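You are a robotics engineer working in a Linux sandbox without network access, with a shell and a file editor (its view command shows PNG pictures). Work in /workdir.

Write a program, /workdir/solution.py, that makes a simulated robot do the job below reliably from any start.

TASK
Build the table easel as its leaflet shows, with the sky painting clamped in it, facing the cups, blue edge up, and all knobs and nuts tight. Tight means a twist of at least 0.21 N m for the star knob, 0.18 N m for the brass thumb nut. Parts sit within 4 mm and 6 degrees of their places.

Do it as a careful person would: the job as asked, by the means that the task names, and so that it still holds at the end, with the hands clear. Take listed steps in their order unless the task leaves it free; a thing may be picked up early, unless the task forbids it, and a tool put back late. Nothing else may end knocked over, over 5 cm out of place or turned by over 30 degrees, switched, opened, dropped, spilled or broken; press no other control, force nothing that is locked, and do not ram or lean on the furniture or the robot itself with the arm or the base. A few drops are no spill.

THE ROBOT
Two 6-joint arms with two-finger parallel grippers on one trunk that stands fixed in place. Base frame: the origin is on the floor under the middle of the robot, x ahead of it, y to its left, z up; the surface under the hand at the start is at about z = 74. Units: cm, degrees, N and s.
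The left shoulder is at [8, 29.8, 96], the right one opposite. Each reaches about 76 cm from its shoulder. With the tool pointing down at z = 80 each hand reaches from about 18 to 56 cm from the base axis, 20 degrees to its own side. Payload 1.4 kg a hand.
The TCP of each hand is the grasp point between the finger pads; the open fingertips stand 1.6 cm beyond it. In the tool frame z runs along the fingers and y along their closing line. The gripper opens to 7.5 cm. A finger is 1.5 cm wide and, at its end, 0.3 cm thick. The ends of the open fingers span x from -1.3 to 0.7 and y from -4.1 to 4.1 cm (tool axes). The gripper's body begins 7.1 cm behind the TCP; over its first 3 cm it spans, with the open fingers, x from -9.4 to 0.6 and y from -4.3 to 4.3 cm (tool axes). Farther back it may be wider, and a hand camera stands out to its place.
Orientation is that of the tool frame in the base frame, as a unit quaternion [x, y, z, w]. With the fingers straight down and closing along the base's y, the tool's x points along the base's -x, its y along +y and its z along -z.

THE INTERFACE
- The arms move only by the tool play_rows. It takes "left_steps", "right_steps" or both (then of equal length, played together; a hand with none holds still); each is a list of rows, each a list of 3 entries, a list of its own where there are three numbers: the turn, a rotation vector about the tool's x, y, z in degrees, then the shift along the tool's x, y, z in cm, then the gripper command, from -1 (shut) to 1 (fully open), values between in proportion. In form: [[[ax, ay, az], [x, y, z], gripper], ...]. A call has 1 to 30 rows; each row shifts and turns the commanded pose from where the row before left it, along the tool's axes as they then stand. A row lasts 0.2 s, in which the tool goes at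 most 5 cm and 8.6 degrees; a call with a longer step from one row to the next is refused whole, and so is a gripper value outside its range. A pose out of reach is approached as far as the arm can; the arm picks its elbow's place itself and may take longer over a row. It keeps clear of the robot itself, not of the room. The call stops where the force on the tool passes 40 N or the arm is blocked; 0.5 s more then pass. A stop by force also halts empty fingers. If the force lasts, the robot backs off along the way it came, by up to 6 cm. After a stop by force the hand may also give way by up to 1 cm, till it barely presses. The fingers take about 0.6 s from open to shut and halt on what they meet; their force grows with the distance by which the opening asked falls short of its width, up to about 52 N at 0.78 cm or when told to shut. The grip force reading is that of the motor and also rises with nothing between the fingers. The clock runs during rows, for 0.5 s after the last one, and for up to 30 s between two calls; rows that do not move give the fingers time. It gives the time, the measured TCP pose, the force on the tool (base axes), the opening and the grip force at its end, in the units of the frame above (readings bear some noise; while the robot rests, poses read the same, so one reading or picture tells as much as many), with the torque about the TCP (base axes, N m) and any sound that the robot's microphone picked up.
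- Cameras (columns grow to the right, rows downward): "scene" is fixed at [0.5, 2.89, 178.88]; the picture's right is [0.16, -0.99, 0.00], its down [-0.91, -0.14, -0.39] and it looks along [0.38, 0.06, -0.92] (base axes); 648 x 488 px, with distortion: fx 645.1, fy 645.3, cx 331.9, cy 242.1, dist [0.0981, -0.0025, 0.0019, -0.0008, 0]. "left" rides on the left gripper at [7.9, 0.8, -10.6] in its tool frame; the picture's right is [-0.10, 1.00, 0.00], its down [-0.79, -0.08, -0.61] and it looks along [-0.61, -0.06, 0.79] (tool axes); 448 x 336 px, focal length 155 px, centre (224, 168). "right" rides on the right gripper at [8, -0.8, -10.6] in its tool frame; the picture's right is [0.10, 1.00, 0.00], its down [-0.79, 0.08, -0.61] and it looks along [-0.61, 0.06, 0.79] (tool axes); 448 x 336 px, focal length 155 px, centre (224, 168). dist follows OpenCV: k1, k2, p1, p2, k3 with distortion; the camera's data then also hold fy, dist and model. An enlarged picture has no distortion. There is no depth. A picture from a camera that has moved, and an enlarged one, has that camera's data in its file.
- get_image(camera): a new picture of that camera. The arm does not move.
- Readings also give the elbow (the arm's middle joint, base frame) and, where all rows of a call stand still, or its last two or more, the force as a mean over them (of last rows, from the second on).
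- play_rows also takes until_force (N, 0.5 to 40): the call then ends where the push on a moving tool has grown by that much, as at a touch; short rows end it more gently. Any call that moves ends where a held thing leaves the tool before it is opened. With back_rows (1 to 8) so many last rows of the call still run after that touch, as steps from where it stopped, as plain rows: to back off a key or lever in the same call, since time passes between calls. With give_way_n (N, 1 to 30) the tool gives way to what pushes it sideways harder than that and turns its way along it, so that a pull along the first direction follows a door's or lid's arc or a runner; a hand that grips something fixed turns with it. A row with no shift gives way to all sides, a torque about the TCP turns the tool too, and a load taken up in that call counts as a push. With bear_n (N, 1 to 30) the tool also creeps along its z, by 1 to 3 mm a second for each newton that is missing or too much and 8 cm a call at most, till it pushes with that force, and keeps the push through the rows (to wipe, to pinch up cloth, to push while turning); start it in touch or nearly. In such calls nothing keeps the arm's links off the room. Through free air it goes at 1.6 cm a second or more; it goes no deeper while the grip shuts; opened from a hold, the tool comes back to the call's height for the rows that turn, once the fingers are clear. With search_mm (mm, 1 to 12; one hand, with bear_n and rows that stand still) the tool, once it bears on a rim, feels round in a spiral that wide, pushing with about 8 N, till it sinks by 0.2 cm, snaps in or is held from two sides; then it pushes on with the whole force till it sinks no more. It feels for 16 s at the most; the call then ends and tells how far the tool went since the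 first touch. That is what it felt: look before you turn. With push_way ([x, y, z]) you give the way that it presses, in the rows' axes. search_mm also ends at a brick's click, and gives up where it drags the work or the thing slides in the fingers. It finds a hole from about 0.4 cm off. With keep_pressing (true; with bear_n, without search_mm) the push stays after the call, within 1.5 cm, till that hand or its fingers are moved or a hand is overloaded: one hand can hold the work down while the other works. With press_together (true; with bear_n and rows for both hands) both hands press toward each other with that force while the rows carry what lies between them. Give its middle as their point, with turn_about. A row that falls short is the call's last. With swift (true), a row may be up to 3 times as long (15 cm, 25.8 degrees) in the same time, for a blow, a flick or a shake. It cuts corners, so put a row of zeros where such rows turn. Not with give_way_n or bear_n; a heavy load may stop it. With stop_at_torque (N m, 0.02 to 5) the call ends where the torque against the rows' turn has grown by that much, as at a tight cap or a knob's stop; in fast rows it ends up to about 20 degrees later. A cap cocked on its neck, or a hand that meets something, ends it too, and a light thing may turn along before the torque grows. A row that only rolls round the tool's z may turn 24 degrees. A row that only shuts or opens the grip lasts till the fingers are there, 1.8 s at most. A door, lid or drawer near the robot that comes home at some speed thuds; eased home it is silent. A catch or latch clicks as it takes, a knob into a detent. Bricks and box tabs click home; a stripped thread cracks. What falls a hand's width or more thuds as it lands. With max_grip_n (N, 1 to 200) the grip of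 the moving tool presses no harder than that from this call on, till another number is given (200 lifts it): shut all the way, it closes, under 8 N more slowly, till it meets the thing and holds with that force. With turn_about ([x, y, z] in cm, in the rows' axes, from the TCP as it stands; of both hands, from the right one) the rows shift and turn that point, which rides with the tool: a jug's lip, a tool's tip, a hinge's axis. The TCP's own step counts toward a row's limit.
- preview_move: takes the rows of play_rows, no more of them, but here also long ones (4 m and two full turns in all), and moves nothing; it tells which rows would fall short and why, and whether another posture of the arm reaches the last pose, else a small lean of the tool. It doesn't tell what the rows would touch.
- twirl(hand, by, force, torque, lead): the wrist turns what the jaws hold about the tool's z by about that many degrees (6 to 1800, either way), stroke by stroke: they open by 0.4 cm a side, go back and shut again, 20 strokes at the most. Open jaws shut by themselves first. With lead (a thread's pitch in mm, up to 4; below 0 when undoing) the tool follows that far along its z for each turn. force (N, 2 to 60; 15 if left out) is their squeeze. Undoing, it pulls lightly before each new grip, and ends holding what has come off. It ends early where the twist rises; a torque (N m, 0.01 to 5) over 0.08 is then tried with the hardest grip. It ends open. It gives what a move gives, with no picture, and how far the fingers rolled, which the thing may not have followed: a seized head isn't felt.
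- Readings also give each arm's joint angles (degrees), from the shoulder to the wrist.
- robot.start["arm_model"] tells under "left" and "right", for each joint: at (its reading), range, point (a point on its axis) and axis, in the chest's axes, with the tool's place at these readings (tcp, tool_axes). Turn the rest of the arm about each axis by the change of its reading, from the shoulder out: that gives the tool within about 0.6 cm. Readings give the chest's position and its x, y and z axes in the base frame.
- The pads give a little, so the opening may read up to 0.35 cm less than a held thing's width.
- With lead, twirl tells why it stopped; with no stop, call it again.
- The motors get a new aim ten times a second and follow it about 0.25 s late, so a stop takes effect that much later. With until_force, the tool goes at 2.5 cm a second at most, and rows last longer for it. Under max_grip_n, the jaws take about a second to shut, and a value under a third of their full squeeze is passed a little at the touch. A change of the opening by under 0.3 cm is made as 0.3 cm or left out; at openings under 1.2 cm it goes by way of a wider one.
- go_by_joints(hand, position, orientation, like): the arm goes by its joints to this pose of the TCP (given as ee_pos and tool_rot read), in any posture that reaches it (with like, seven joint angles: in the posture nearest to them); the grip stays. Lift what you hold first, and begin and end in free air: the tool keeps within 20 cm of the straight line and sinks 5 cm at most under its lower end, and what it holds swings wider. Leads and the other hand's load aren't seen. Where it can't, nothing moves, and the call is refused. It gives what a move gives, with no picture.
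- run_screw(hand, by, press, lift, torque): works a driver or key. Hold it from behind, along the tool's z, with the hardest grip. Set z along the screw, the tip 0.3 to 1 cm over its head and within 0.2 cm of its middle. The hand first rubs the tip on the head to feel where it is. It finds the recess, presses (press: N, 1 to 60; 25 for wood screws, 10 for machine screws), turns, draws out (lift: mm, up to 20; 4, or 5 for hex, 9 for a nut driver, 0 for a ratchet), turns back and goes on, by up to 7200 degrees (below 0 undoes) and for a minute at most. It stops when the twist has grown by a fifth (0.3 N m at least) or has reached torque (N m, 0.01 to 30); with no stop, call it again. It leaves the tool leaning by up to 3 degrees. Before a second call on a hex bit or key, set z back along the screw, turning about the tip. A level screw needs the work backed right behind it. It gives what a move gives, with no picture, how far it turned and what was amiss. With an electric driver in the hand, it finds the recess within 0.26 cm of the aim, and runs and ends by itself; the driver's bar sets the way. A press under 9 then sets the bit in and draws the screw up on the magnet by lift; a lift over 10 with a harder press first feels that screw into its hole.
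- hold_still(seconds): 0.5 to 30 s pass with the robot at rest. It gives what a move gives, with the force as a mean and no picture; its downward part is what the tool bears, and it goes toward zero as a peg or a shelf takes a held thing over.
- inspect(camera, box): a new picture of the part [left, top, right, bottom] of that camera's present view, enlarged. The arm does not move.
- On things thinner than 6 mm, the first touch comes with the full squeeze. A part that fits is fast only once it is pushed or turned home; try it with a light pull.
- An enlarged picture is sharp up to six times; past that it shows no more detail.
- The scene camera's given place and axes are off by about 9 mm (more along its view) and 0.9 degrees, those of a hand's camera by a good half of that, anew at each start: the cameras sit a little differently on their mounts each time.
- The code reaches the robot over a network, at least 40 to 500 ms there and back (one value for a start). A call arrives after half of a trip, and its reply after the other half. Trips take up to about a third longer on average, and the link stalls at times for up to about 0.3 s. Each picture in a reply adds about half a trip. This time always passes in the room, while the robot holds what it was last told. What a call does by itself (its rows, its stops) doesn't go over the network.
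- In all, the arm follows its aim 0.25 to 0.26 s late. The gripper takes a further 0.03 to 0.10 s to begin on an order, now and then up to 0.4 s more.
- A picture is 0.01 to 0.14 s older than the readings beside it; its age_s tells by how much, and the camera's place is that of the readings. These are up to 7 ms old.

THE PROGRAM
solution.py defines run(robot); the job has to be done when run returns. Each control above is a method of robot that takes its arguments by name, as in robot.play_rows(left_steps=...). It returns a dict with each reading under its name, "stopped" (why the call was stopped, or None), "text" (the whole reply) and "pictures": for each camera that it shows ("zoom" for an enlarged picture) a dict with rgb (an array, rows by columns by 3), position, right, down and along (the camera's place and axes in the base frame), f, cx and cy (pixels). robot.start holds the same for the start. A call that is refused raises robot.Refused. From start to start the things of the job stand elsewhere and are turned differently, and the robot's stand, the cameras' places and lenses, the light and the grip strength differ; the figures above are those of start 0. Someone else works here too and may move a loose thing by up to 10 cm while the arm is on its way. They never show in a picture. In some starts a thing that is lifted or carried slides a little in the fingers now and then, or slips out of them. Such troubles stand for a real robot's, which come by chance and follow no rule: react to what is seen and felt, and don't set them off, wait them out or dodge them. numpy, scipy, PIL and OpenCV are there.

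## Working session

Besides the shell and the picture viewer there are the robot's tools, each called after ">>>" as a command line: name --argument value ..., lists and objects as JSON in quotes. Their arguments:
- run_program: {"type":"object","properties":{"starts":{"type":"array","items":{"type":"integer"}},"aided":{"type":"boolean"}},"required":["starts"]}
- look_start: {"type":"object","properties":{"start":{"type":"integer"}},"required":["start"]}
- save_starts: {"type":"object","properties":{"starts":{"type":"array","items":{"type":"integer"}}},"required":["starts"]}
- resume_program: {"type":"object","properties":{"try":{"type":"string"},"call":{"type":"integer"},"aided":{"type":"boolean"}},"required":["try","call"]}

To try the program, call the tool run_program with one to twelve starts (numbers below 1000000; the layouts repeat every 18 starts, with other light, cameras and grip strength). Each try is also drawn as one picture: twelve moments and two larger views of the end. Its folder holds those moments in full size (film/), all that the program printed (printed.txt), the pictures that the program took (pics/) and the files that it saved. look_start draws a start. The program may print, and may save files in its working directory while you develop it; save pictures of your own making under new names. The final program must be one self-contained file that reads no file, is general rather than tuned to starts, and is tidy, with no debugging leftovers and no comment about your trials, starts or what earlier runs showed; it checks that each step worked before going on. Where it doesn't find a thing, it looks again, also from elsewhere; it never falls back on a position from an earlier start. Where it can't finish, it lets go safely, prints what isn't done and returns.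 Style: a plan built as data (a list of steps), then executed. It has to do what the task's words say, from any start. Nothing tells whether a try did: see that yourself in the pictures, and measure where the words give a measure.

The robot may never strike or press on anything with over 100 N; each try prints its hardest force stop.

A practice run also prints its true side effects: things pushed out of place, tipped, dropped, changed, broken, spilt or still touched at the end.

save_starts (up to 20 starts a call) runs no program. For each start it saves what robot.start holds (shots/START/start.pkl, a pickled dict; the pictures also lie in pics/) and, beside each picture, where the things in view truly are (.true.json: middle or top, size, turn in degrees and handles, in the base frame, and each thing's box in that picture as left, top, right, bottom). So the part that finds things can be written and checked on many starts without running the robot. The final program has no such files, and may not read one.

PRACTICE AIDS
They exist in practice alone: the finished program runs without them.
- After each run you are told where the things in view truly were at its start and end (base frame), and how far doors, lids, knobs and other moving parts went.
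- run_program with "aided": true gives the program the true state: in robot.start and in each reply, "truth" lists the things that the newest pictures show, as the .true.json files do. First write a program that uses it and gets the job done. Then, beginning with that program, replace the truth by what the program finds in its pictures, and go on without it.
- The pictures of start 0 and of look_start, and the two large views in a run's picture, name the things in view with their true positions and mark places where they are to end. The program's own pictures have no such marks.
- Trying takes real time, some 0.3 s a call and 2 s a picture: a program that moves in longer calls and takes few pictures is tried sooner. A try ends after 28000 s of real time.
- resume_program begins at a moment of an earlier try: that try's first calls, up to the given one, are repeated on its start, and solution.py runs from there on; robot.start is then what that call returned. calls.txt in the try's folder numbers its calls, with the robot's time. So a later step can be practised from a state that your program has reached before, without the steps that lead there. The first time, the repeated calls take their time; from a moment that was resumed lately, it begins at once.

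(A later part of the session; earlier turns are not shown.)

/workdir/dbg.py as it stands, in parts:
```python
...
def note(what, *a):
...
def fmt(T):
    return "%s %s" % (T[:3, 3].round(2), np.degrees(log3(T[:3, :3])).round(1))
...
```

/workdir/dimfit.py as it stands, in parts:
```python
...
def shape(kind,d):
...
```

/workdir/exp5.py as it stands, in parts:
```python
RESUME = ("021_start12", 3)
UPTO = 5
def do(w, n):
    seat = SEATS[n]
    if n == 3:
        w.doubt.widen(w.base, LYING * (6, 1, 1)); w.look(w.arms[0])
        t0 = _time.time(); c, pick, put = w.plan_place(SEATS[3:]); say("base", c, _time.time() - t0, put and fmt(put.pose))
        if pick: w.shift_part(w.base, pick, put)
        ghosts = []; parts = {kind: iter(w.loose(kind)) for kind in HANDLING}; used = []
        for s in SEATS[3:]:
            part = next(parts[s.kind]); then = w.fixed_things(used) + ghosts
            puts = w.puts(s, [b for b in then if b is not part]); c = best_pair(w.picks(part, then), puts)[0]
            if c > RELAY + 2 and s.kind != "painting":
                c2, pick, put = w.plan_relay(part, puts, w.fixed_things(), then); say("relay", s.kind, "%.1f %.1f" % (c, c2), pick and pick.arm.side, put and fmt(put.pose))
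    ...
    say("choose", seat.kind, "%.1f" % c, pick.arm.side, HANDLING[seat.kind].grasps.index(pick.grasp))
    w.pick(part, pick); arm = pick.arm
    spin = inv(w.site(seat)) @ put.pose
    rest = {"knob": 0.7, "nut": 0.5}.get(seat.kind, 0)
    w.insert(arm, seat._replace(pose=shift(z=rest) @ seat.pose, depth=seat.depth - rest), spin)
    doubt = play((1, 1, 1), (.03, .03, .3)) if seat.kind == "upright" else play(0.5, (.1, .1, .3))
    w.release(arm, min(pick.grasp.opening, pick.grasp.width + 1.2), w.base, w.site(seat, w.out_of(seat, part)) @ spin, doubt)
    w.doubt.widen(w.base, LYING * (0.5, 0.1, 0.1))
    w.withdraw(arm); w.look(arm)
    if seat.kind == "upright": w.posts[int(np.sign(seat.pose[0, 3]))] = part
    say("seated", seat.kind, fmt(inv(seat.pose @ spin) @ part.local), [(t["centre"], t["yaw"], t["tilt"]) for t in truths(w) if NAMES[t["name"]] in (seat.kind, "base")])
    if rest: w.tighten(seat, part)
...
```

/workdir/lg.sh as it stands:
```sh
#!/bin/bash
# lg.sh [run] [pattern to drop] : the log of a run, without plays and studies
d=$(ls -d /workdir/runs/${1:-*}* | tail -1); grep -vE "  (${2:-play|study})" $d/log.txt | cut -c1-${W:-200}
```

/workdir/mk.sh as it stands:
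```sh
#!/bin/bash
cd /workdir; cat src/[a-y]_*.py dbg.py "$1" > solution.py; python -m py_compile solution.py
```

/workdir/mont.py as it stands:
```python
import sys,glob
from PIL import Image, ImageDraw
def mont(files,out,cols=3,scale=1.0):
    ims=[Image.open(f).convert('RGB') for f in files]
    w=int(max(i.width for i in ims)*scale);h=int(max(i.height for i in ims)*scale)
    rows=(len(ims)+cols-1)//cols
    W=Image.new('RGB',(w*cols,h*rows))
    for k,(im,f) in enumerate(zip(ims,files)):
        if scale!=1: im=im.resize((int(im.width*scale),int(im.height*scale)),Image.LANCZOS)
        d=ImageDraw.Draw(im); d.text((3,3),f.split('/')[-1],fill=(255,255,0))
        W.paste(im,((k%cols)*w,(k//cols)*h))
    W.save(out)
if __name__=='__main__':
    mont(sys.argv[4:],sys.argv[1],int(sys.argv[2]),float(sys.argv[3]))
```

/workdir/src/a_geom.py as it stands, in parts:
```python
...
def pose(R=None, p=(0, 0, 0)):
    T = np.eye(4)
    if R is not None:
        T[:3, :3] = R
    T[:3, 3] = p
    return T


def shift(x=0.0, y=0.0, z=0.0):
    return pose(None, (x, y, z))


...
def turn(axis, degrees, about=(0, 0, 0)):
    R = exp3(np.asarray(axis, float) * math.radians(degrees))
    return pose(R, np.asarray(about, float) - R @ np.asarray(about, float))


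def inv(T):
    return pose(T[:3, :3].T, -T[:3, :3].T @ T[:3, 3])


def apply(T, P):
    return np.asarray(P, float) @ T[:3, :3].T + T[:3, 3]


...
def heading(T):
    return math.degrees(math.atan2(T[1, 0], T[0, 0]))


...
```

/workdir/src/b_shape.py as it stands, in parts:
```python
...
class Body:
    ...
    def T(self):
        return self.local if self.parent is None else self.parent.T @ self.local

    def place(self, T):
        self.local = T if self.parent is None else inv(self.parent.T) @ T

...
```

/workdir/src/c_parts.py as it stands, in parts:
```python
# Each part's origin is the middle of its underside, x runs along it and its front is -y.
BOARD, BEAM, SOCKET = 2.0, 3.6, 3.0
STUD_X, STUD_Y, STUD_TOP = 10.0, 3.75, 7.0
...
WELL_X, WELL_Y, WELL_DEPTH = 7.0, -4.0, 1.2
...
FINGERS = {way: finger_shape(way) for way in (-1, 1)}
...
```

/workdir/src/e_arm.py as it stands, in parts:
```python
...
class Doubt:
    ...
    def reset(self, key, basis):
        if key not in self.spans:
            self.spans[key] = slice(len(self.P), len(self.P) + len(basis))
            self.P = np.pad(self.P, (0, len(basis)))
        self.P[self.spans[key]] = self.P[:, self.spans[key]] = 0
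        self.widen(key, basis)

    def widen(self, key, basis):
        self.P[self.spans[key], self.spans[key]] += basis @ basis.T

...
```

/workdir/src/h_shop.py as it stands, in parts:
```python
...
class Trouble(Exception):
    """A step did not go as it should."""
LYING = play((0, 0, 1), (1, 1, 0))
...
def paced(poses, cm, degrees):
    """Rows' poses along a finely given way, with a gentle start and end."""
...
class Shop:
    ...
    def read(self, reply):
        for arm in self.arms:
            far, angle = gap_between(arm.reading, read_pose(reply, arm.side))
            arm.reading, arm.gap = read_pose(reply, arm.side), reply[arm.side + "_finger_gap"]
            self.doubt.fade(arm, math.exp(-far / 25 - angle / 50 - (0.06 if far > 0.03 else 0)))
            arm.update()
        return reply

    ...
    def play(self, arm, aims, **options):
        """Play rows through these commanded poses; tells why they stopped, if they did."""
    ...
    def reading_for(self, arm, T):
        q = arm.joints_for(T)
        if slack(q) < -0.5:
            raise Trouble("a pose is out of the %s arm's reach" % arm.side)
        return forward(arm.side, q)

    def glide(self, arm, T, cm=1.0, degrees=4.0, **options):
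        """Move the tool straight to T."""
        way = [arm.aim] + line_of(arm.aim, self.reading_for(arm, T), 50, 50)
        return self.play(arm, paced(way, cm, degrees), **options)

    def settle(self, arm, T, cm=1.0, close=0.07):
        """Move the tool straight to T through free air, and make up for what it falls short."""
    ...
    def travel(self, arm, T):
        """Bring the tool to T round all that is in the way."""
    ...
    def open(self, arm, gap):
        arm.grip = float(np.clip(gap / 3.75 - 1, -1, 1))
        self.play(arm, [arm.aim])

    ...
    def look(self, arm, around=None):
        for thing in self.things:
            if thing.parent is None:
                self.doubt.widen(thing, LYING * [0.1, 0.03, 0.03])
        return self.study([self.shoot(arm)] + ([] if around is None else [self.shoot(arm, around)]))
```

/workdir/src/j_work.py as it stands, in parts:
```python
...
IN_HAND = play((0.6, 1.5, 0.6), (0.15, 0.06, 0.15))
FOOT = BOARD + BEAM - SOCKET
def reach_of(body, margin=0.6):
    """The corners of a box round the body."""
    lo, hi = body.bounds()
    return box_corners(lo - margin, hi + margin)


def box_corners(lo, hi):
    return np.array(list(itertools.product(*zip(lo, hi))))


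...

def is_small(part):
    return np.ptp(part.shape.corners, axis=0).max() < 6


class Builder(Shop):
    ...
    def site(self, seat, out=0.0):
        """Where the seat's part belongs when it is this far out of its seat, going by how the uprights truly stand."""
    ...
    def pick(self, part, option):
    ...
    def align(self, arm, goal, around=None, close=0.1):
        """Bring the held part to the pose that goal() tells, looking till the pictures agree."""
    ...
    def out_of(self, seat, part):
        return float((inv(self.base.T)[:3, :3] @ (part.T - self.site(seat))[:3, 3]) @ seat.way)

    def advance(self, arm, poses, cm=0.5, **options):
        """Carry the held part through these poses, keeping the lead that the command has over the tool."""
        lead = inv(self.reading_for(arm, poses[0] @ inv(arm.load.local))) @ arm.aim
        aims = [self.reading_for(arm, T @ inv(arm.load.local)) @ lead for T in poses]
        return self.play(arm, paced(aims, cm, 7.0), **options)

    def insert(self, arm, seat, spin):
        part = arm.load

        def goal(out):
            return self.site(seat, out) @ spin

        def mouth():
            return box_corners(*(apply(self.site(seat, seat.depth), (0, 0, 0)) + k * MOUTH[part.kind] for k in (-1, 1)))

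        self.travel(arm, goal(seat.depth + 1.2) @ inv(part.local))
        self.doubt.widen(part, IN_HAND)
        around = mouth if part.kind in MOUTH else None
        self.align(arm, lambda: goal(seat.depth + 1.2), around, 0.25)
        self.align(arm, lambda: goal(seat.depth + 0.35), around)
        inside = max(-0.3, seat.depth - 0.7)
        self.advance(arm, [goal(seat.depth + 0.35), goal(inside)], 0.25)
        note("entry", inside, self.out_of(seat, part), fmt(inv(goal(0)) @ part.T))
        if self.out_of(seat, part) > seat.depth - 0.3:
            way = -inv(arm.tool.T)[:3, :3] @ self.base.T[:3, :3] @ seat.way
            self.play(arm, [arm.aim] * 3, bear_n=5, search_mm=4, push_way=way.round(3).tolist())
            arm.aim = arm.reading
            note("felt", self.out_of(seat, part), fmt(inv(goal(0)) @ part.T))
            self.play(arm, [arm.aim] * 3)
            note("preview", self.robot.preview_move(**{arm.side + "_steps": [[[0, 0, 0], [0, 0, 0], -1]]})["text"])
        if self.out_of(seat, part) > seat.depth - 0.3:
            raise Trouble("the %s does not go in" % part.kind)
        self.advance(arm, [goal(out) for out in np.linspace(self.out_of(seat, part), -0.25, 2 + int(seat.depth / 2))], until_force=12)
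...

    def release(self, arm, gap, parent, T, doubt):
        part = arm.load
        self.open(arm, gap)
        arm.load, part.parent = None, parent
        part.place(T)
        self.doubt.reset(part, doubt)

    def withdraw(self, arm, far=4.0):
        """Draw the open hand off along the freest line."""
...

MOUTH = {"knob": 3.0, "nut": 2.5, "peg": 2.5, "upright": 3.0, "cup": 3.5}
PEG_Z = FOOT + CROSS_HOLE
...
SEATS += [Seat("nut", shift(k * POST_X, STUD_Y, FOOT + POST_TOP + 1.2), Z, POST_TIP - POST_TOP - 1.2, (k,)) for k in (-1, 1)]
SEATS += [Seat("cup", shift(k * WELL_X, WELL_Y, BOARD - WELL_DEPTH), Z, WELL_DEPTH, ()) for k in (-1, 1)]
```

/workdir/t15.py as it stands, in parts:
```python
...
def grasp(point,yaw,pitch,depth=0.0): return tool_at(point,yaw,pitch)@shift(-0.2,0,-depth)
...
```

View /workdir/runs/024_start12/film.png

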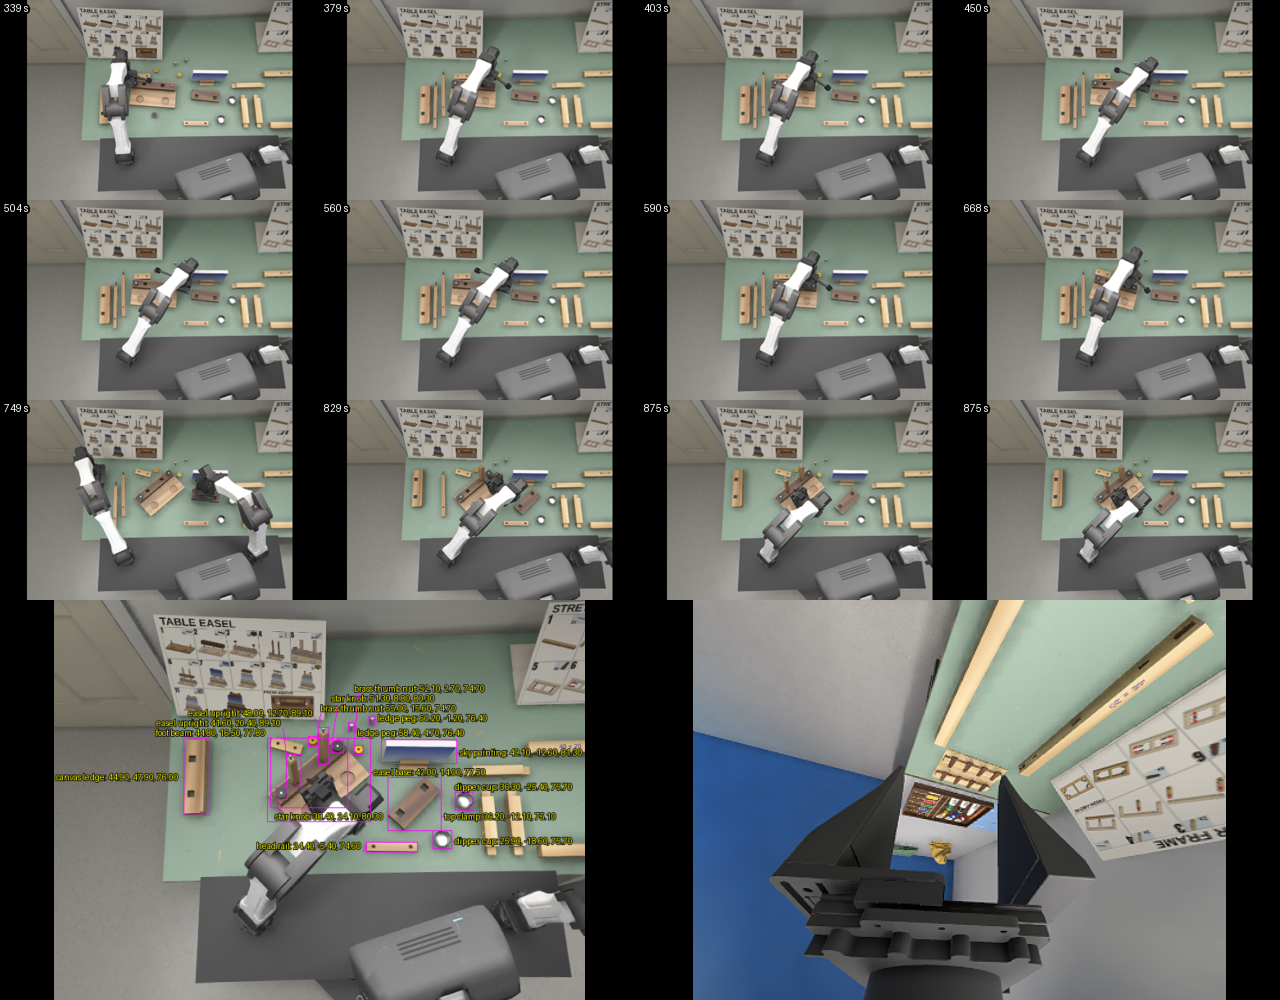

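```bash
cd /workdir; python mont.py tmp/a.png 1 1.4 runs/024_start12/v027.jpg runs/024_start12/v028.jpg
```

```text
(no output)
```

View /workdir/tmp/a.png

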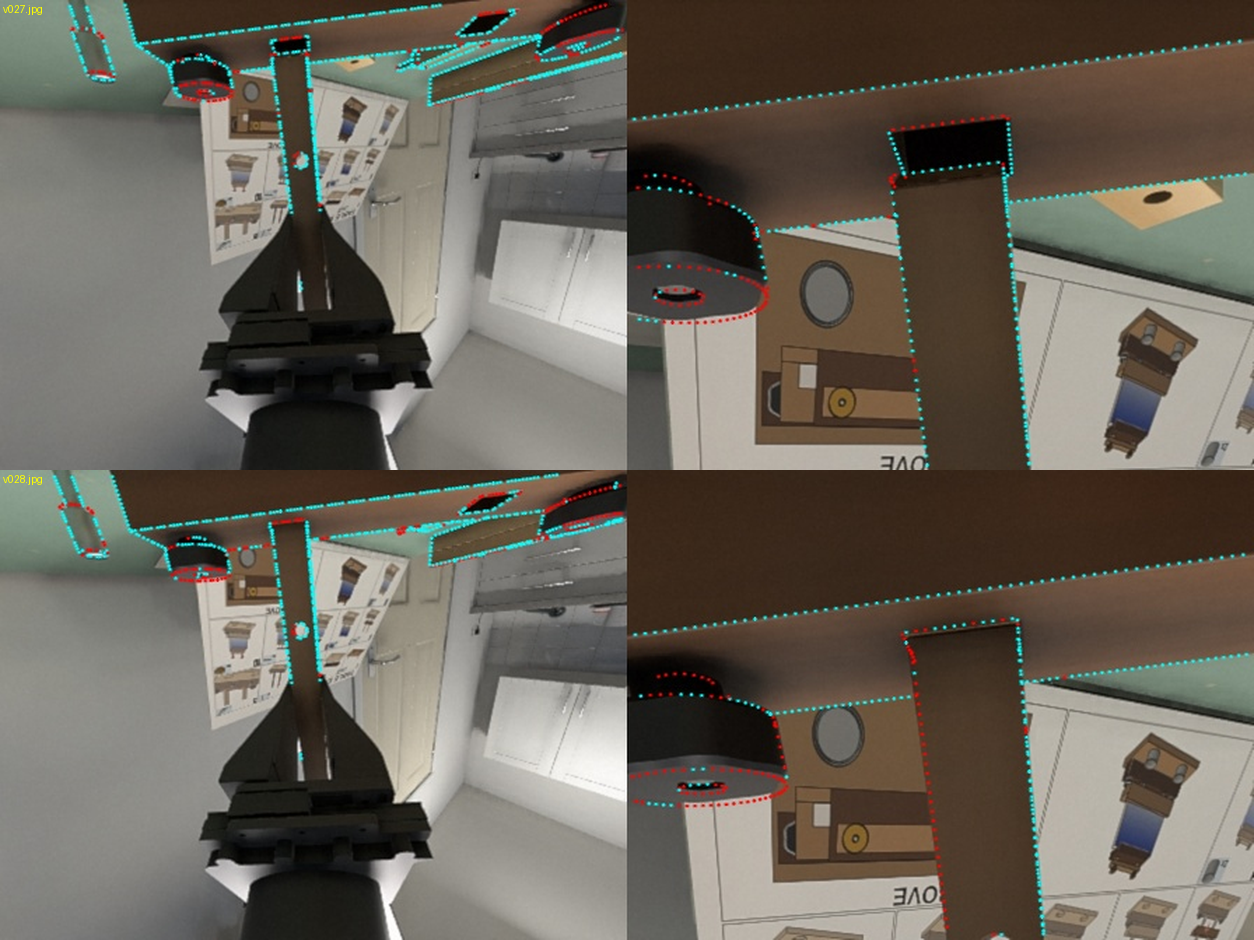

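```bash
cd /workdir; sed -i 's/^BOARD, BEAM, SOCKET = 2.0, 3.6, 3.0/BOARD, BEAM, SOCKET = 2.0, 3.6, 3.6/' src/c_parts.py
python - <<'E'
s=open('src/j_work.py').read()
s=s.replace("""        if self.out_of(seat, part) > seat.depth - 0.3:
            way = -inv""","""        if self.out_of(seat, part) > inside + 0.2:
            way = -inv""")
open('src/j_work.py','w').write(s)
s=open('exp5.py').read()
s=s.replace('RESUME = ("021_start12", 3)','RESUME = ("024_start12", 4)').replace("UPTO = 5","UPTO = 7")
s=s.replace("""    if n == 3:
        w.doubt""","""    if n == 4 and RESUME[0][:3] == "024":
        w.posts[1].local[2, 3] = FOOT
    if n == 3:
        w.doubt""")
open('exp5.py','w').write(s)
E
./mk.sh exp5.py
```

```text
(no output)
```

>>> resume_program --try "024_start12" --call 565 --aided true

```text
start 12: the program ran to its end; ended at 971 s after 116 calls; force stops 0; side effects: none; picture: runs/025_start12/film.png
truly, at the start (base frame, cm): easel base middle [40.6, 16.6, 77.5], turned -91.0 degrees; foot beam middle [22.0, 17.4, 75.8], turned -90.0 degrees; easel upright middle [41.8, 34.0, 74.9], turned -88.0 degrees; ledge peg middle [60.2, -1.2, 76.4], turned 69.0 degrees; dipper cup middle [25.9, -18.6, 75.7], turned 143.0 degrees; easel upright middle [35.6, 38.2, 74.9], turned -90.0 degrees; ledge peg middle [58.4, 4.7, 76.4], turned -95.0 degrees; dipper cup middle [36.3, -25.4, 75.7], turned 110.0 degrees; canvas ledge middle [35.6, 43.6, 76.0], turned 0.0 degrees; sky painting middle [49.1, -12.6, 81.3], turned -92.0 degrees; top clamp middle [39.5, -11.3, 75.1], turned 82.0 degrees; head rail middle [24.4, -5.4, 74.6], turned -92.0 degrees; star knob middle [31.4, -3.9, 74.7], turned 71.0 degrees; brass thumb nut middle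 [55.0, 15.6, 74.7], turned 171.0 degrees; star knob middle [29.3, 17.0, 74.7], turned 69.0 degrees; brass thumb nut middle [52.1, 2.7, 74.7], turned 126.0 degrees
truly, at the end (base frame, cm): easel base middle [42.5, 15.0, 77.5], turned -55.0 degrees; foot beam middle [45.6, 17.3, 77.8], turned -55.0 degrees; easel upright middle [42.6, 21.3, 89.1], turned -55.0 degrees; ledge peg middle [47.8, 12.8, 81.2], turned -55.0 degrees; dipper cup middle [25.9, -18.6, 75.7], turned 143.0 degrees; easel upright middle [48.4, 13.2, 89.1], turned -55.0 degrees; ledge peg middle [40.9, 20.1, 81.1], turned 129.0 degrees; dipper cup middle [36.3, -25.4, 75.7], turned 110.0 degrees; canvas ledge middle [44.9, 47.9, 76.0], turned 0.0 degrees; sky painting middle [49.1, -12.6, 81.3], turned -92.0 degrees; top clamp middle [36.2, -12.1, 75.1], turned -45.0 degrees; head rail middle [24.4, -5.4, 74.6], turned -92.0 degrees; star knob middle [39.9, 25.4, 80.3], turned 130.0 degrees; brass thumb nut middle [55.0, 15.6, 74.7], turned 171.0 degrees; star knob middle [51.3, 9.0, 80.3], turned 95.0 degrees; brass thumb nut middle [52.1, 2.7, 74.7], turned 126.0 degrees
```

```bash
cd /workdir; W=420 ./lg.sh '*' 'play [lr] [0-9]+  |study' | grep -v " place " | tail -60
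```

```text
   0 #565 CHECKPOINT 4
   0 #565 choose upright 2.7 left 1
 847 #578   play l 2 {'max_grip_n': 60} [37.6  33.92 75.73] F [-0.5, 1.9, 2.1] M [-0.05, -0.2, 0.07] gap 1.73 
 849 #580 lifted [ 0.02 -0.02  0.04] [ 0.1 -0.  -0.4]
 859 #585 align [ 0.05 -0.17  0.39] [-0.3 -0.2 -1. ]
 860 #588 align [ 0.04 -0.16  0.08] [-0.5 -0.1 -0.4]
 864 #595 align [ 0.06 -0.03 -0.  ] [-0.3  0.1 -0.2]
 867 #596 entry 2.9000000000000004 3.2919265664984607 [-0.2   0.24  3.29] [ 0.6  0.7 -0.1]
 872 #597   play l 3 {'bear_n': 5, 'search_mm': 4, 'push_way': [0.944, -0.014, 0.33]} [40.8  19.65 87.03] F [-0.3, -0.5, 1.6] M [-0.06, 0.08, -0.03] gap 1.73 the left tool went since the first touch: [-0.15, 0.0, -1.09] | stopped in row 3 (left hand): it sank and bears again, or is held from two sides; the commanded pose is now the measured one
 872 #597 felt 2.2812783874416454 [-0.15  0.28  2.28] [ 1.8 -0.  -0.6]
 873 #599 preview every row is in reach
 875 #600   play l 8 {'until_force': 12} [40.89 19.77 84.71] F [0.2, 0.4, 0.6] M [0.07, -0.05, -0.01] gap 1.73 
 875 #600 home -0.02917976280062362 [-0.14  0.5  -0.03] [ 2.2 -0.3 -0.2]
 875 #602 seen 0.042947618492775064 [-0.09  0.43  0.04] [ 2.5 -0.3 -0.3]
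 879 #606 seated upright [-0.01  0.   -0.16] [-0.7 -0.1 -0.5] [([42.0, 14.0, 77.5], -50.0, 0), ([41.6, 20.3, 89.1], -50.0, 0), ([48.0, 12.7, 89.1], -50.0, 0)]
 879 #606 CHECKPOINT 5
 879 #606 choose peg 5.7 left 7
 899 #622   play l 2 {'max_grip_n': 60} [60.08 -1.25 78.73] F [-0.9, 0.3, 1.2] M [0.0, 0.01, 0.01] gap 1.22 
 901 #625 lifted [-0.36 -0.01  0.14] [-0.1  1.4 -0. ]
 911 #630 align [-0.12  0.   -0.05] [ 0.1 -0.7 -0.3]
 914 #635 align [-0.01  0.03 -0.02] [ 0.1 -0.1  0.1]
 917 #636 entry 1.7 1.7258497105355388 [-0.04 -0.01  1.71] [-0.2  0.1  0. ]
 919 #637   play l 6 {'until_force': 12} [45.98 10.77 81.07] F [-3.9, -2.4, -1.6] M [-0.01, -0.03, 0.07] gap 1.22 
 919 #637 home -0.18404417797676242 [ 0.   -0.09 -0.2 ] [-0.1  0.2 -0.2]
 919 #639 seen 0.004265938506206228 [-0.14 -0.03 -0.01] [ 0.1  0.8 -0.2]
 923 #643 seated peg [ 0.04 -0.07 -0.07] [ 0.2 -0.  -0. ] [([42.0, 14.0, 77.5], -50.0, 0), ([47.4, 12.2, 81.2], -50.0, 91), ([58.4, 4.7, 76.4], -95.0, 0)]
 923 #643 CHECKPOINT 6
 923 #643 choose peg 7.0 left 7
 946 #661   play l 2 {'max_grip_n': 60} [58.16  4.56 78.47] F [0.4, 0.1, 0.4] M [0.04, 0.04, 0.0] gap 1.26 
 948 #664 lifted [-0.1  -0.04  0.02] [-0.2  0.4 -0. ]
 960 #669 align [ 0.01 -0.11  0.19] [-0.7 -0.3 -0.2]
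 962 #673 align [-0.06 -0.02 -0.02] [-0.2 -0.   0.2]
 964 #674 entry 1.7 1.8308723397729951 [ 0.04 -0.04  1.87] [ 0.1 -0.5  0.1]
 966 #675   play l 7 {'until_force': 12} [39.41 18.5  81.  ] F [-0.9, -2.0, -1.5] M [-0.01, 0.02, -0.02] gap 1.26 
 966 #675 home -0.25730626803212486 [ 0.27 -0.21 -0.22] [-0.1 -0.8 -0.6]
 966 #677 seen -0.18463249967099785 [ 0.33 -0.22 -0.14] [-0.1 -1.5 -0.7]
 970 #681 seated peg [ 0.09 -0.06 -0.19] [ 0.8  0.  -0. ] [([42.5, 15.0, 77.5], -55.0, 0), ([47.8, 12.8, 81.2], -55.0, 91), ([40.9, 20.1, 81.1], 129.0, 93)]
 970 #681 CHECKPOINT 7
```

```bash
cd /workdir; W=220 ./lg.sh '*' 'xxx' | sed -n '/#669 align/,$p'; ls runs/025_start12/v*.jpg | tail -4; python mont.py tmp/a.png 1 1.2 $(ls runs/025_start12/v*.jpg | tail -3)
```

```text
 960 #669 align [ 0.01 -0.11  0.19] [-0.7 -0.3 -0.2]
 961 #670   play l 1  [37.13 16.41 81.32] F [0.7, -2.8, -2.5] M [0.01, 0.03, 0.01] gap 1.26 
 962 #671   play l 1  [37.19 16.48 81.21] F [-0.5, 0.8, 2.2] M [-0.03, 0.07, 0.04] gap 1.26 
 962 #673   study 20 base 0.96/137 beam 0.97/531 upright 0.97/272 peg 0.61/38 upright 0.91/116 peg 0.75/87 ledge 0.99/144 painting 0.84/31 clamp 0.91/91 knob 0.74/183 nut 0.88/40 knob 0.54/69 nut 0.83/46
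 962 #673 align [-0.06 -0.02 -0.02] [-0.2 -0.   0.2]
 964 #674   play l 7  [37.85 17.06 81.17] F [-3.1, -4.4, -2.3] M [0.07, -0.1, 0.0] gap 1.26 
 964 #674 entry 1.7 1.8308723397729951 [ 0.04 -0.04  1.87] [ 0.1 -0.5  0.1]
 966 #675   play l 7 {'until_force': 12} [39.41 18.5  81.  ] F [-0.9, -2.0, -1.5] M [-0.01, 0.02, -0.02] gap 1.26 
 966 #675 home -0.25730626803212486 [ 0.27 -0.21 -0.22] [-0.1 -0.8 -0.6]
 966 #677   study 21 base 0.12/129 beam 0.23/459 upright 0.60/266 peg 0.18/38 upright 0.05/123 peg 0.71/31 ledge 0.98/162 painting 0.88/16 clamp 0.93/29 knob 0.30/184 nut 0.81/42 knob 0.40/52 nut 0.86/49
 966 #677 seen -0.18463249967099785 [ 0.33 -0.22 -0.14] [-0.1 -1.5 -0.7]
 968 #678   play l 1  [39.61 18.46 81.1 ] F [0.5, -3.3, -2.9] M [-0.06, 0.08, 0.0] gap 2.55 
 970 #679   play l 7  [36.49 15.89 81.21] F [-0.4, 1.9, 0.8] M [-0.02, 0.01, -0.03] gap 2.55 
 970 #680   study 22 base 0.18/138 beam 0.43/221 upright 0.40/102 peg 0.36/36 upright 0.18/108 peg 0.40/25 ledge 0.99/137 painting 0.91/34 clamp 0.90/104 knob 0.16/58 nut 0.57/40 knob 0.57/68 nut 0.87/45
 970 #681 seated peg [ 0.09 -0.06 -0.19] [ 0.8  0.  -0. ] [([42.5, 15.0, 77.5], -55.0, 0), ([47.8, 12.8, 81.2], -55.0, 91), ([40.9, 20.1, 81.1], 129.0, 93)]
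 970 #681 CHECKPOINT 7
runs/025_start12/v019.jpg
runs/025_start12/v020.jpg
runs/025_start12/v021.jpg
runs/025_start12/v022.jpg
```

View /workdir/tmp/a.png

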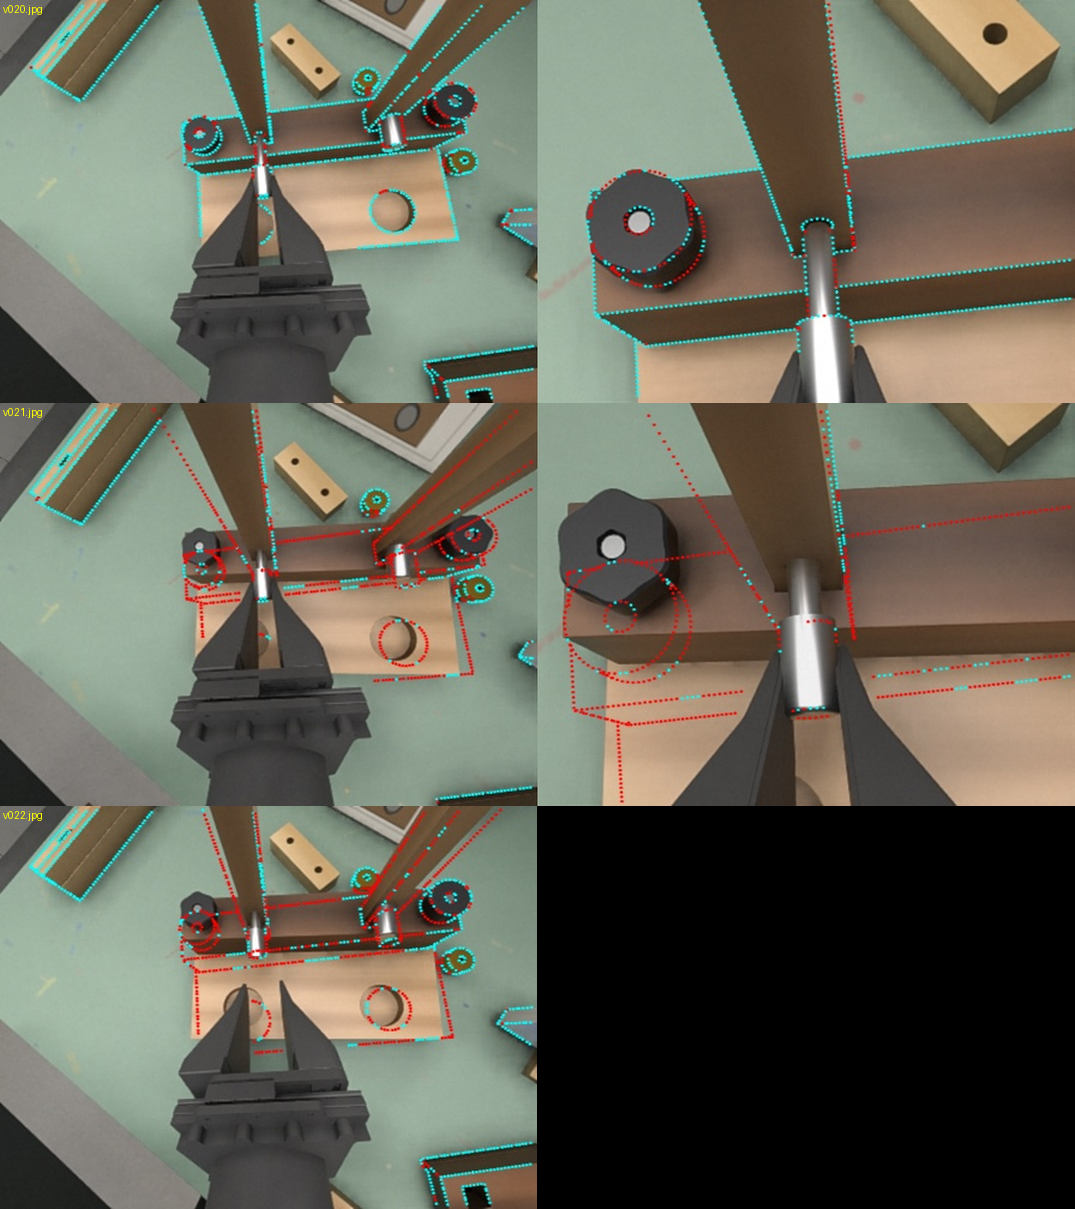

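```bash
cd /workdir; python - <<'E'
s=open('src/j_work.py').read()
a=s.index("    def insert(self"); b=s.index("    def release(self")
s=s[:a]+'''    def jolt(self, size=1.0):
        """The easel may have slid, and its uprights swayed, under a touch."""
        self.doubt.widen(self.base, size * LYING * (1.5, 0.4, 0.4))
        for post in self.posts.values():
            self.doubt.widen(post, min(size, 1) * play((0.7, 0.7, 0.3)))

    def insert(self, arm, seat, spin):
        part = arm.load

        def goal(out, aside=(0, 0)):
            return self.site(seat, out) @ shift(*aside) @ spin

        def mouth():
            return box_corners(*(apply(self.site(seat, seat.depth), (0, 0, 0)) + k * MOUTH[part.kind] for k in (-1, 1)))

        self.travel(arm, goal(seat.depth + 1.2) @ inv(part.local))
        self.doubt.widen(part, IN_HAND)
        around = mouth if part.kind in MOUTH else None
        self.align(arm, lambda: goal(seat.depth + 1.2), around, 0.25)
        inside = max(-0.3, seat.depth - (1.1 if part.kind == "peg" else 0.7))
        for aside in TRIALS:
            self.align(arm, lambda: goal(seat.depth + 0.35, aside), around)
            self.advance(arm, [goal(seat.depth + 0.35, aside), goal(inside, aside)], 0.25)
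            note("entry", aside, inside, self.out_of(seat, part), fmt(inv(goal(0)) @ part.T))
            if self.out_of(seat, part) > max(inside, 0) + 0.2 and not seat.posts:
                way = -inv(arm.tool.T)[:3, :3] @ self.base.T[:3, :3] @ seat.way
                self.play(arm, [arm.aim] * 3, bear_n=5, search_mm=4, push_way=way.round(3).tolist())
                arm.aim = arm.reading
                note("felt", self.out_of(seat, part), fmt(inv(goal(0)) @ part.T))
            self.jolt()
            self.look(arm, around and around())
            note("seen", self.out_of(seat, part), fmt(inv(goal(0)) @ part.T))
            if self.out_of(seat, part) < max(inside, 0) + (0.45 if part.kind == "peg" else 0.25):
                break
            self.advance(arm, [part.T, shift(*(self.base.T[:3, :3] @ seat.way)) @ part.T])
        else:
            raise Trouble("the %s does not go in" % part.kind)
        for _ in range(12):
            out = self.out_of(seat, part)
            if part.kind == "peg" or out < 0.2:
                return
            stop = out - 5 if out > 6 else -0.25
            arm.aim = arm.reading
            aims = [self.reading_for(arm, goal(h) @ inv(part.local)) for h in np.linspace(out - 0.5, stop, 4)]
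            stopped = self.play(arm, paced([arm.aim] + aims, 0.5, 4), until_force=10)
            note("down", stopped, self.out_of(seat, part), fmt(inv(goal(0)) @ part.T))
            self.jolt(0.5)
            self.look(arm, around and around())
            note("seen", self.out_of(seat, part), fmt(inv(goal(0)) @ part.T), fmt(self.base.T))
            if stop < 0 and self.out_of(seat, part) < 0.6:
                return
        raise Trouble("the %s does not go home" % part.kind)

    def push_home(self, arm, seat, part, held):
        """Push a peg that hangs in its hole with the tips of the shut fingers."""
        held = pose(held[:3, :3])
        tips = apply(held, FINGERS[1].corners[:4] * (1, 0, 1))
        held = shift(*((0, 0, PEG_LENGTH) - tips[tips[:, 2].argmin()])) @ held

        def at(out, up=0.0):
            return shift(z=up) @ self.site(seat, out) @ held

        self.settle(arm, at(self.out_of(seat, part) + 1.0))
        self.open(arm, 0)
        for _ in range(5):
            self.look(arm, reach_of(part, 1.5))
            out = self.out_of(seat, part)
            note("peg", out, fmt(inv(self.site(seat)) @ part.T), fmt(self.base.T))
            if out < 0.15:
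                return
            self.settle(arm, at(out + 0.5, -0.1))
            self.glide(arm, at(-0.3, 0.1), 0.3)
            self.glide(arm, at(1.5, 0.1))
            self.jolt()
            part.place(self.site(seat, 0.2) @ spin_of(inv(self.site(seat)) @ part.T))
            self.doubt.reset(part, play((1.5, 0, 1), (0.03, 0.5, 0.05)))
        raise Trouble("the peg does not go home")

'''+s[b:]
s=s.replace('''def is_small(part):''','''def spin_of(T):
    return turn(Z, heading(T))


def is_small(part):''')
s=s.replace('MOUTH = {"knob"','TRIALS = [(0, 0), (0, 0)] + [(r * math.cos(a), r * math.sin(a)) for r in (0.1, 0.2) for a in np.radians([90, 270, 0, 180])]\nMOUTH = {"knob"')
open('src/j_work.py','w').write(s)
s=open('src/c_parts.py').read()
s=s.replace("WELL_X, WELL_Y","PEG_LENGTH = 4.7\nWELL_X, WELL_Y",1)
open('src/c_parts.py','w').write(s)
s=open('exp5.py').read()
s=s.replace('RESUME = ("024_start12", 4)','RESUME = ("025_start12", 6)').replace("UPTO = 7","UPTO = 11")
s=s.replace("""    w.withdraw(arm); w.look(arm)
""","""    if seat.kind == "peg":
        w.doubt.reset(part, play((3, 0, 2), (0.03, 0.2, 0.05))); w.push_home(arm, seat, part, spin @ pick.grasp.pose)
    w.withdraw(arm); w.look(arm)
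""")
open('exp5.py','w').write(s)
E
./mk.sh exp5.py
```

```text
(no output)
```

>>> resume_program --try "025_start12" --call 643 --aided true

```text
start 12: the program ran to its end; ended at 997 s after 77 calls; force stops 0; side effects: easel peg1 is still touched; picture: runs/026_start12/film.png
truly, at the start (base frame, cm): easel base middle [40.6, 16.6, 77.5], turned -91.0 degrees; foot beam middle [22.0, 17.4, 75.8], turned -90.0 degrees; easel upright middle [41.8, 34.0, 74.9], turned -88.0 degrees; ledge peg middle [60.2, -1.2, 76.4], turned 69.0 degrees; dipper cup middle [25.9, -18.6, 75.7], turned 143.0 degrees; easel upright middle [35.6, 38.2, 74.9], turned -90.0 degrees; ledge peg middle [58.4, 4.7, 76.4], turned -95.0 degrees; dipper cup middle [36.3, -25.4, 75.7], turned 110.0 degrees; canvas ledge middle [35.6, 43.6, 76.0], turned 0.0 degrees; sky painting middle [49.1, -12.6, 81.3], turned -92.0 degrees; top clamp middle [39.5, -11.3, 75.1], turned 82.0 degrees; head rail middle [24.4, -5.4, 74.6], turned -92.0 degrees; star knob middle [31.4, -3.9, 74.7], turned 71.0 degrees; brass thumb nut middle [55.0, 15.6, 74.7], turned 171.0 degrees; star knob middle [29.3, 17.0, 74.7], turned 69.0 degrees; brass thumb nut middle [52.1, 2.7, 74.7], turned 126.0 degrees
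truly, at the end (base frame, cm): easel base middle [43.0, 16.0, 77.5], turned -60.0 degrees; foot beam middle [46.2, 18.0, 77.8], turned -60.0 degrees; easel upright middle [43.7, 22.3, 89.1], turned -60.0 degrees; ledge peg middle [48.1, 13.3, 81.2], turned -60.0 degrees; dipper cup middle [25.9, -18.6, 75.7], turned 143.0 degrees; easel upright middle [48.7, 13.7, 89.1], turned -60.0 degrees; ledge peg middle [40.8, 20.6, 81.4], turned 121.0 degrees; dipper cup middle [36.3, -25.4, 75.7], turned 110.0 degrees; canvas ledge middle [44.9, 47.9, 76.0], turned 0.0 degrees; sky painting middle [49.1, -12.6, 81.3], turned -92.0 degrees; top clamp middle [36.2, -12.1, 75.1], turned -45.0 degrees; head rail middle [24.4, -5.4, 74.6], turned -92.0 degrees; star knob middle [41.2, 26.5, 80.3], turned 126.0 degrees; brass thumb nut middle [55.0, 15.6, 74.7], turned 171.0 degrees; star knob middle [51.3, 9.2, 80.3], turned 91.0 degrees; brass thumb nut middle [52.1, 2.7, 74.7], turned 126.0 degrees
```

```bash
cd /workdir; W=260 ./lg.sh '*' 'play|study' | grep -v " place " | tail -70
```

```text
   0 #643 CHECKPOINT 6
   0 #643 choose peg 7.0 left 7
 948 #665 lifted [-0.18  0.02 -0.02] [ 0.4 -0.1 -0. ]
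 959 #669 align [-0.14 -0.1   0.24] [-0.5 -0.9  0.7]
 961 #672 align [ 0.   -0.05  0.11] [-0.2 -0.5 -0.1]
 962 #675 align [ 0.06 -0.05  0.02] [-0.4 -0.3  0.1]
 965 #676 entry (0, 0) 1.2999999999999998 1.5494887625477363 [ 0.15 -0.07  1.59] [-0.3 -0.6 -0. ]
 965 #678 seen 2.5416780110192474 [0.17 0.09 2.58] [-3.1 -1.   0. ]
 971 #686 align [-0.13  0.08 -0.11] [ 0.2  0.1 -0. ]
 974 #690 align [-0.03 -0.02 -0.12] [-0.1  0.1 -0.1]
 975 #693 align [-0.04 -0.07 -0.11] [-0.2  0.1 -0.1]
 980 #697 entry (0, 0) 1.2999999999999998 1.4771290107023736 [ 0.18 -0.02  1.52] [-0.  -0.4 -0.3]
 980 #699 seen 2.5643661083919707 [0.11 0.23 2.6 ] [-2.7 -0.5 -0.3]
 984 #704 align [-0.09 -0.04 -0.01] [ 0.   0.1 -0. ]
 987 #705 entry (6.123233995736766e-18, 0.1) 1.2999999999999998 1.347420728016127 [ 0.09 -0.11  1.39] [ 0.1 -0.5 -0.5]
 987 #707 seen 2.5523674357242996 [0.02 0.11 2.59] [-3.7 -0.6 -0.4]
 993 #714 align [-0.14 -0.08 -0.1 ] [-0.2  0.1 -0.1]
 997 #720 align [-0.03 -0.04 -0.06] [-0.1 -0.2 -0.1]
 997 #720 Traceback (most recent call last):
  File "solution.py", line 1611, in run
    checkpoint(w, n); do(w, n)
                      ~~^^^^^^
  File "solution.py", line 1597, in do
    w.insert(arm, seat._replace(pose=shift(z=rest) @ seat.pose, depth=seat.depth - rest), spin)
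    ~~~~~~~~^^^^^^^^^^^^^^^^^^^^^^^^^^^^^^^^^^^^^^^^^^^^^^^^^^^^^^^^^^^^^^^^^^^^^^^^^^^^^^^^^^^
  File "solution.py", line 1340, in insert
    self.advance(arm, [goal(seat.depth + 0.35, aside), goal(inside, aside)], 0.25)
    ~~~~~~~~~~~~^^^^^^^^^^^^^^^^^^^^^^^^^^^^^^^^^^^^^^^^^^^^^^^^^^^^^^^^^^^^^^^^^^
  File "solution.py", line 1315, in advance
    aims = [self.reading_for(arm, T @ inv(arm.load.local)) @ lead for T in poses]
            ~~~~~~~~~~~~~~~~^^^^^^^^^^^^^^^^^^^^^^^^^^^^^^
  File "solution.py", line 899, in reading_for
    raise Trouble("a pose is out of the %s arm's reach" % arm.side)
<run_path>.Trouble: a pose is out of the left arm's reach
```

```bash
cd /workdir; W=220 ./lg.sh '*' 'play' | sed -n '/#672 align/,/#707/p' | cut -c1-150; python mont.py tmp/a.png 2 0.75 runs/026_start12/v00{6,7}.jpg runs/026_start12/v01{0,1,2,3}.jpg
```

```text
 961 #672 align [ 0.   -0.05  0.11] [-0.2 -0.5 -0.1]
 962 #675   study 6 base 0.90/142 beam 0.98/529 upright 0.84/274 peg 0.59/37 upright 0.96/118 peg 0.68/92 ledge 0.98/141 painting 0.79/29 clamp 0.89/7
 962 #675 align [ 0.06 -0.05  0.02] [-0.4 -0.3  0.1]
 965 #676 entry (0, 0) 1.2999999999999998 1.5494887625477363 [ 0.15 -0.07  1.59] [-0.3 -0.6 -0. ]
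 965 #678   study 7 base 0.88/149 beam 0.96/529 upright 0.87/255 peg 0.58/38 upright 0.99/122 peg 0.66/106 ledge 0.99/146 painting 0.83/24 clamp 0.73/
 965 #678 seen 2.5416780110192474 [0.17 0.09 2.58] [-3.1 -1.   0. ]
 971 #686   study 8 base 0.83/139 beam 0.96/528 upright 0.88/270 peg 0.64/36 upright 0.99/118 peg 0.68/93 ledge 0.99/170 painting 0.83/24 clamp 0.85/6
 971 #686 align [-0.13  0.08 -0.11] [ 0.2  0.1 -0. ]
 974 #690   study 9 base 0.86/140 beam 0.96/526 upright 0.93/269 peg 0.62/37 upright 0.92/119 peg 0.73/93 ledge 0.99/169 painting 0.81/21 clamp 0.89/6
 974 #690 align [-0.03 -0.02 -0.12] [-0.1  0.1 -0.1]
 975 #693   study 10 base 0.91/140 beam 0.96/528 upright 0.94/270 peg 0.57/37 upright 0.93/119 peg 0.71/93 ledge 0.99/170 painting 0.71/21 clamp 0.82/
 975 #693 align [-0.04 -0.07 -0.11] [-0.2  0.1 -0.1]
 980 #697 entry (0, 0) 1.2999999999999998 1.4771290107023736 [ 0.18 -0.02  1.52] [-0.  -0.4 -0.3]
 980 #699   study 11 base 0.80/149 beam 0.97/526 upright 0.90/257 peg 0.55/38 upright 0.98/122 peg 0.70/106 ledge 0.99/172 painting 0.72/18 clamp 0.91
 980 #699 seen 2.5643661083919707 [0.11 0.23 2.6 ] [-2.7 -0.5 -0.3]
 984 #704   study 12 base 0.78/139 beam 0.96/523 upright 0.94/270 peg 0.67/36 upright 0.94/121 peg 0.75/92 ledge 0.99/191 painting 0.78/18 clamp 0.62/
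 984 #704 align [-0.09 -0.04 -0.01] [ 0.   0.1 -0. ]
 987 #705 entry (6.123233995736766e-18, 0.1) 1.2999999999999998 1.347420728016127 [ 0.09 -0.11  1.39] [ 0.1 -0.5 -0.5]
 987 #707   study 13 base 0.79/149 beam 0.95/519 upright 0.89/253 peg 0.63/38 upright 0.98/121 peg 0.74/105 ledge 0.99/199 painting 0.73/11 clamp 0.89
```

View /workdir/tmp/a.png

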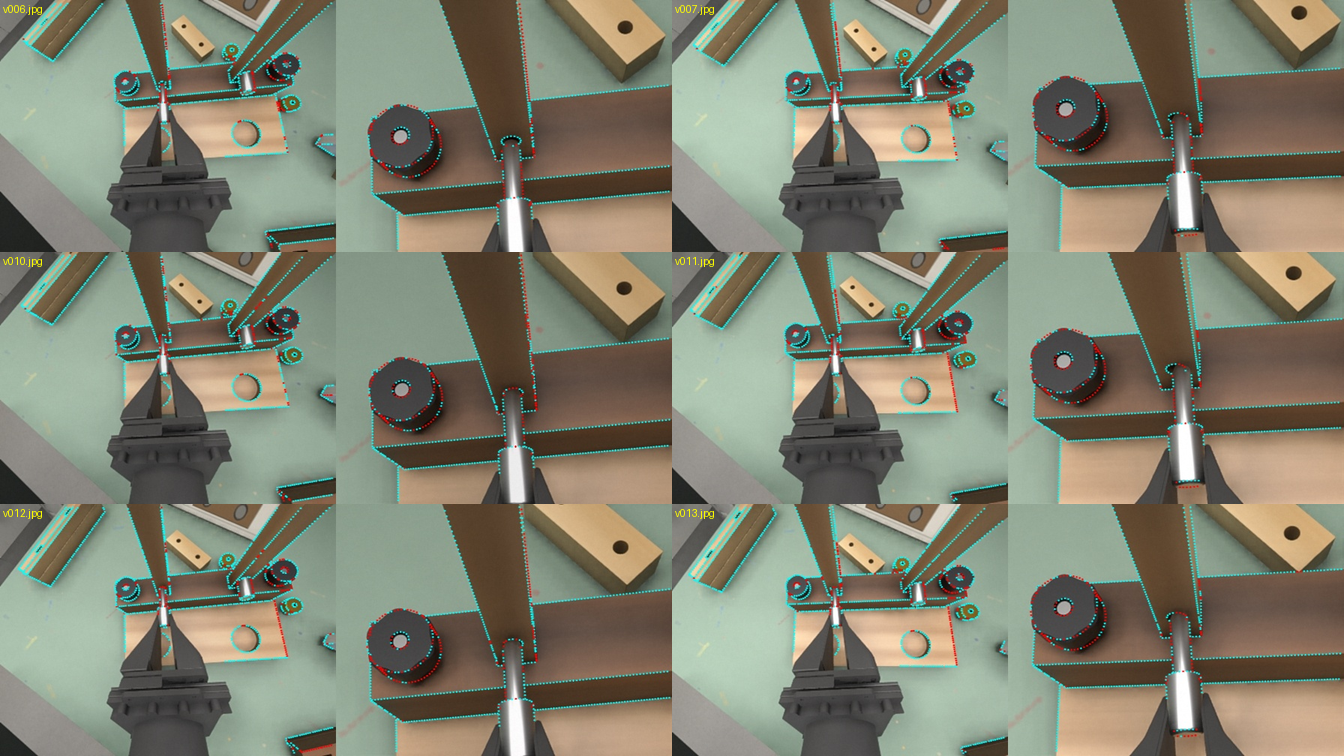

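```bash
cd /workdir; ls runs/026_start12/pics | tail -42 | grep png | tr '\n' ' '; python - <<'E'
import cv2,glob,numpy as np
fs=sorted(glob.glob('/workdir/runs/026_start12/pics/*zoom*.png'))
print(len(fs), cv2.imread(fs[-1]).shape)
ims=[]
for f in fs[-10:-2]:
    im=cv2.imread(f); h,w=im.shape[:2]
    c=im[h//2-70:h//2+110, w//2-75:w//2+95]
    c=(255*(c/255)**0.6).astype(np.uint8)
    ims.append(cv2.resize(c,None,fx=2,fy=2,interpolation=cv2.INTER_CUBIC))
cv2.imwrite('/workdir/tmp/a.png',np.vstack([np.hstack(ims[:4]),np.hstack(ims[4:])]))
E
```

```text
730_zoom.png 732_left.png 733_zoom.png 735_left.png 736_zoom.png 743_left.png 744_zoom.png 748_left.png 749_zoom.png 751_left.png 752_zoom.png 757_left.png 758_zoom.png 762_left.png 763_zoom.png 765_left.png 766_zoom.png 772_left.png 773_zoom.png 778_left.png 779_zoom.png 14 (336, 448, 3)
```

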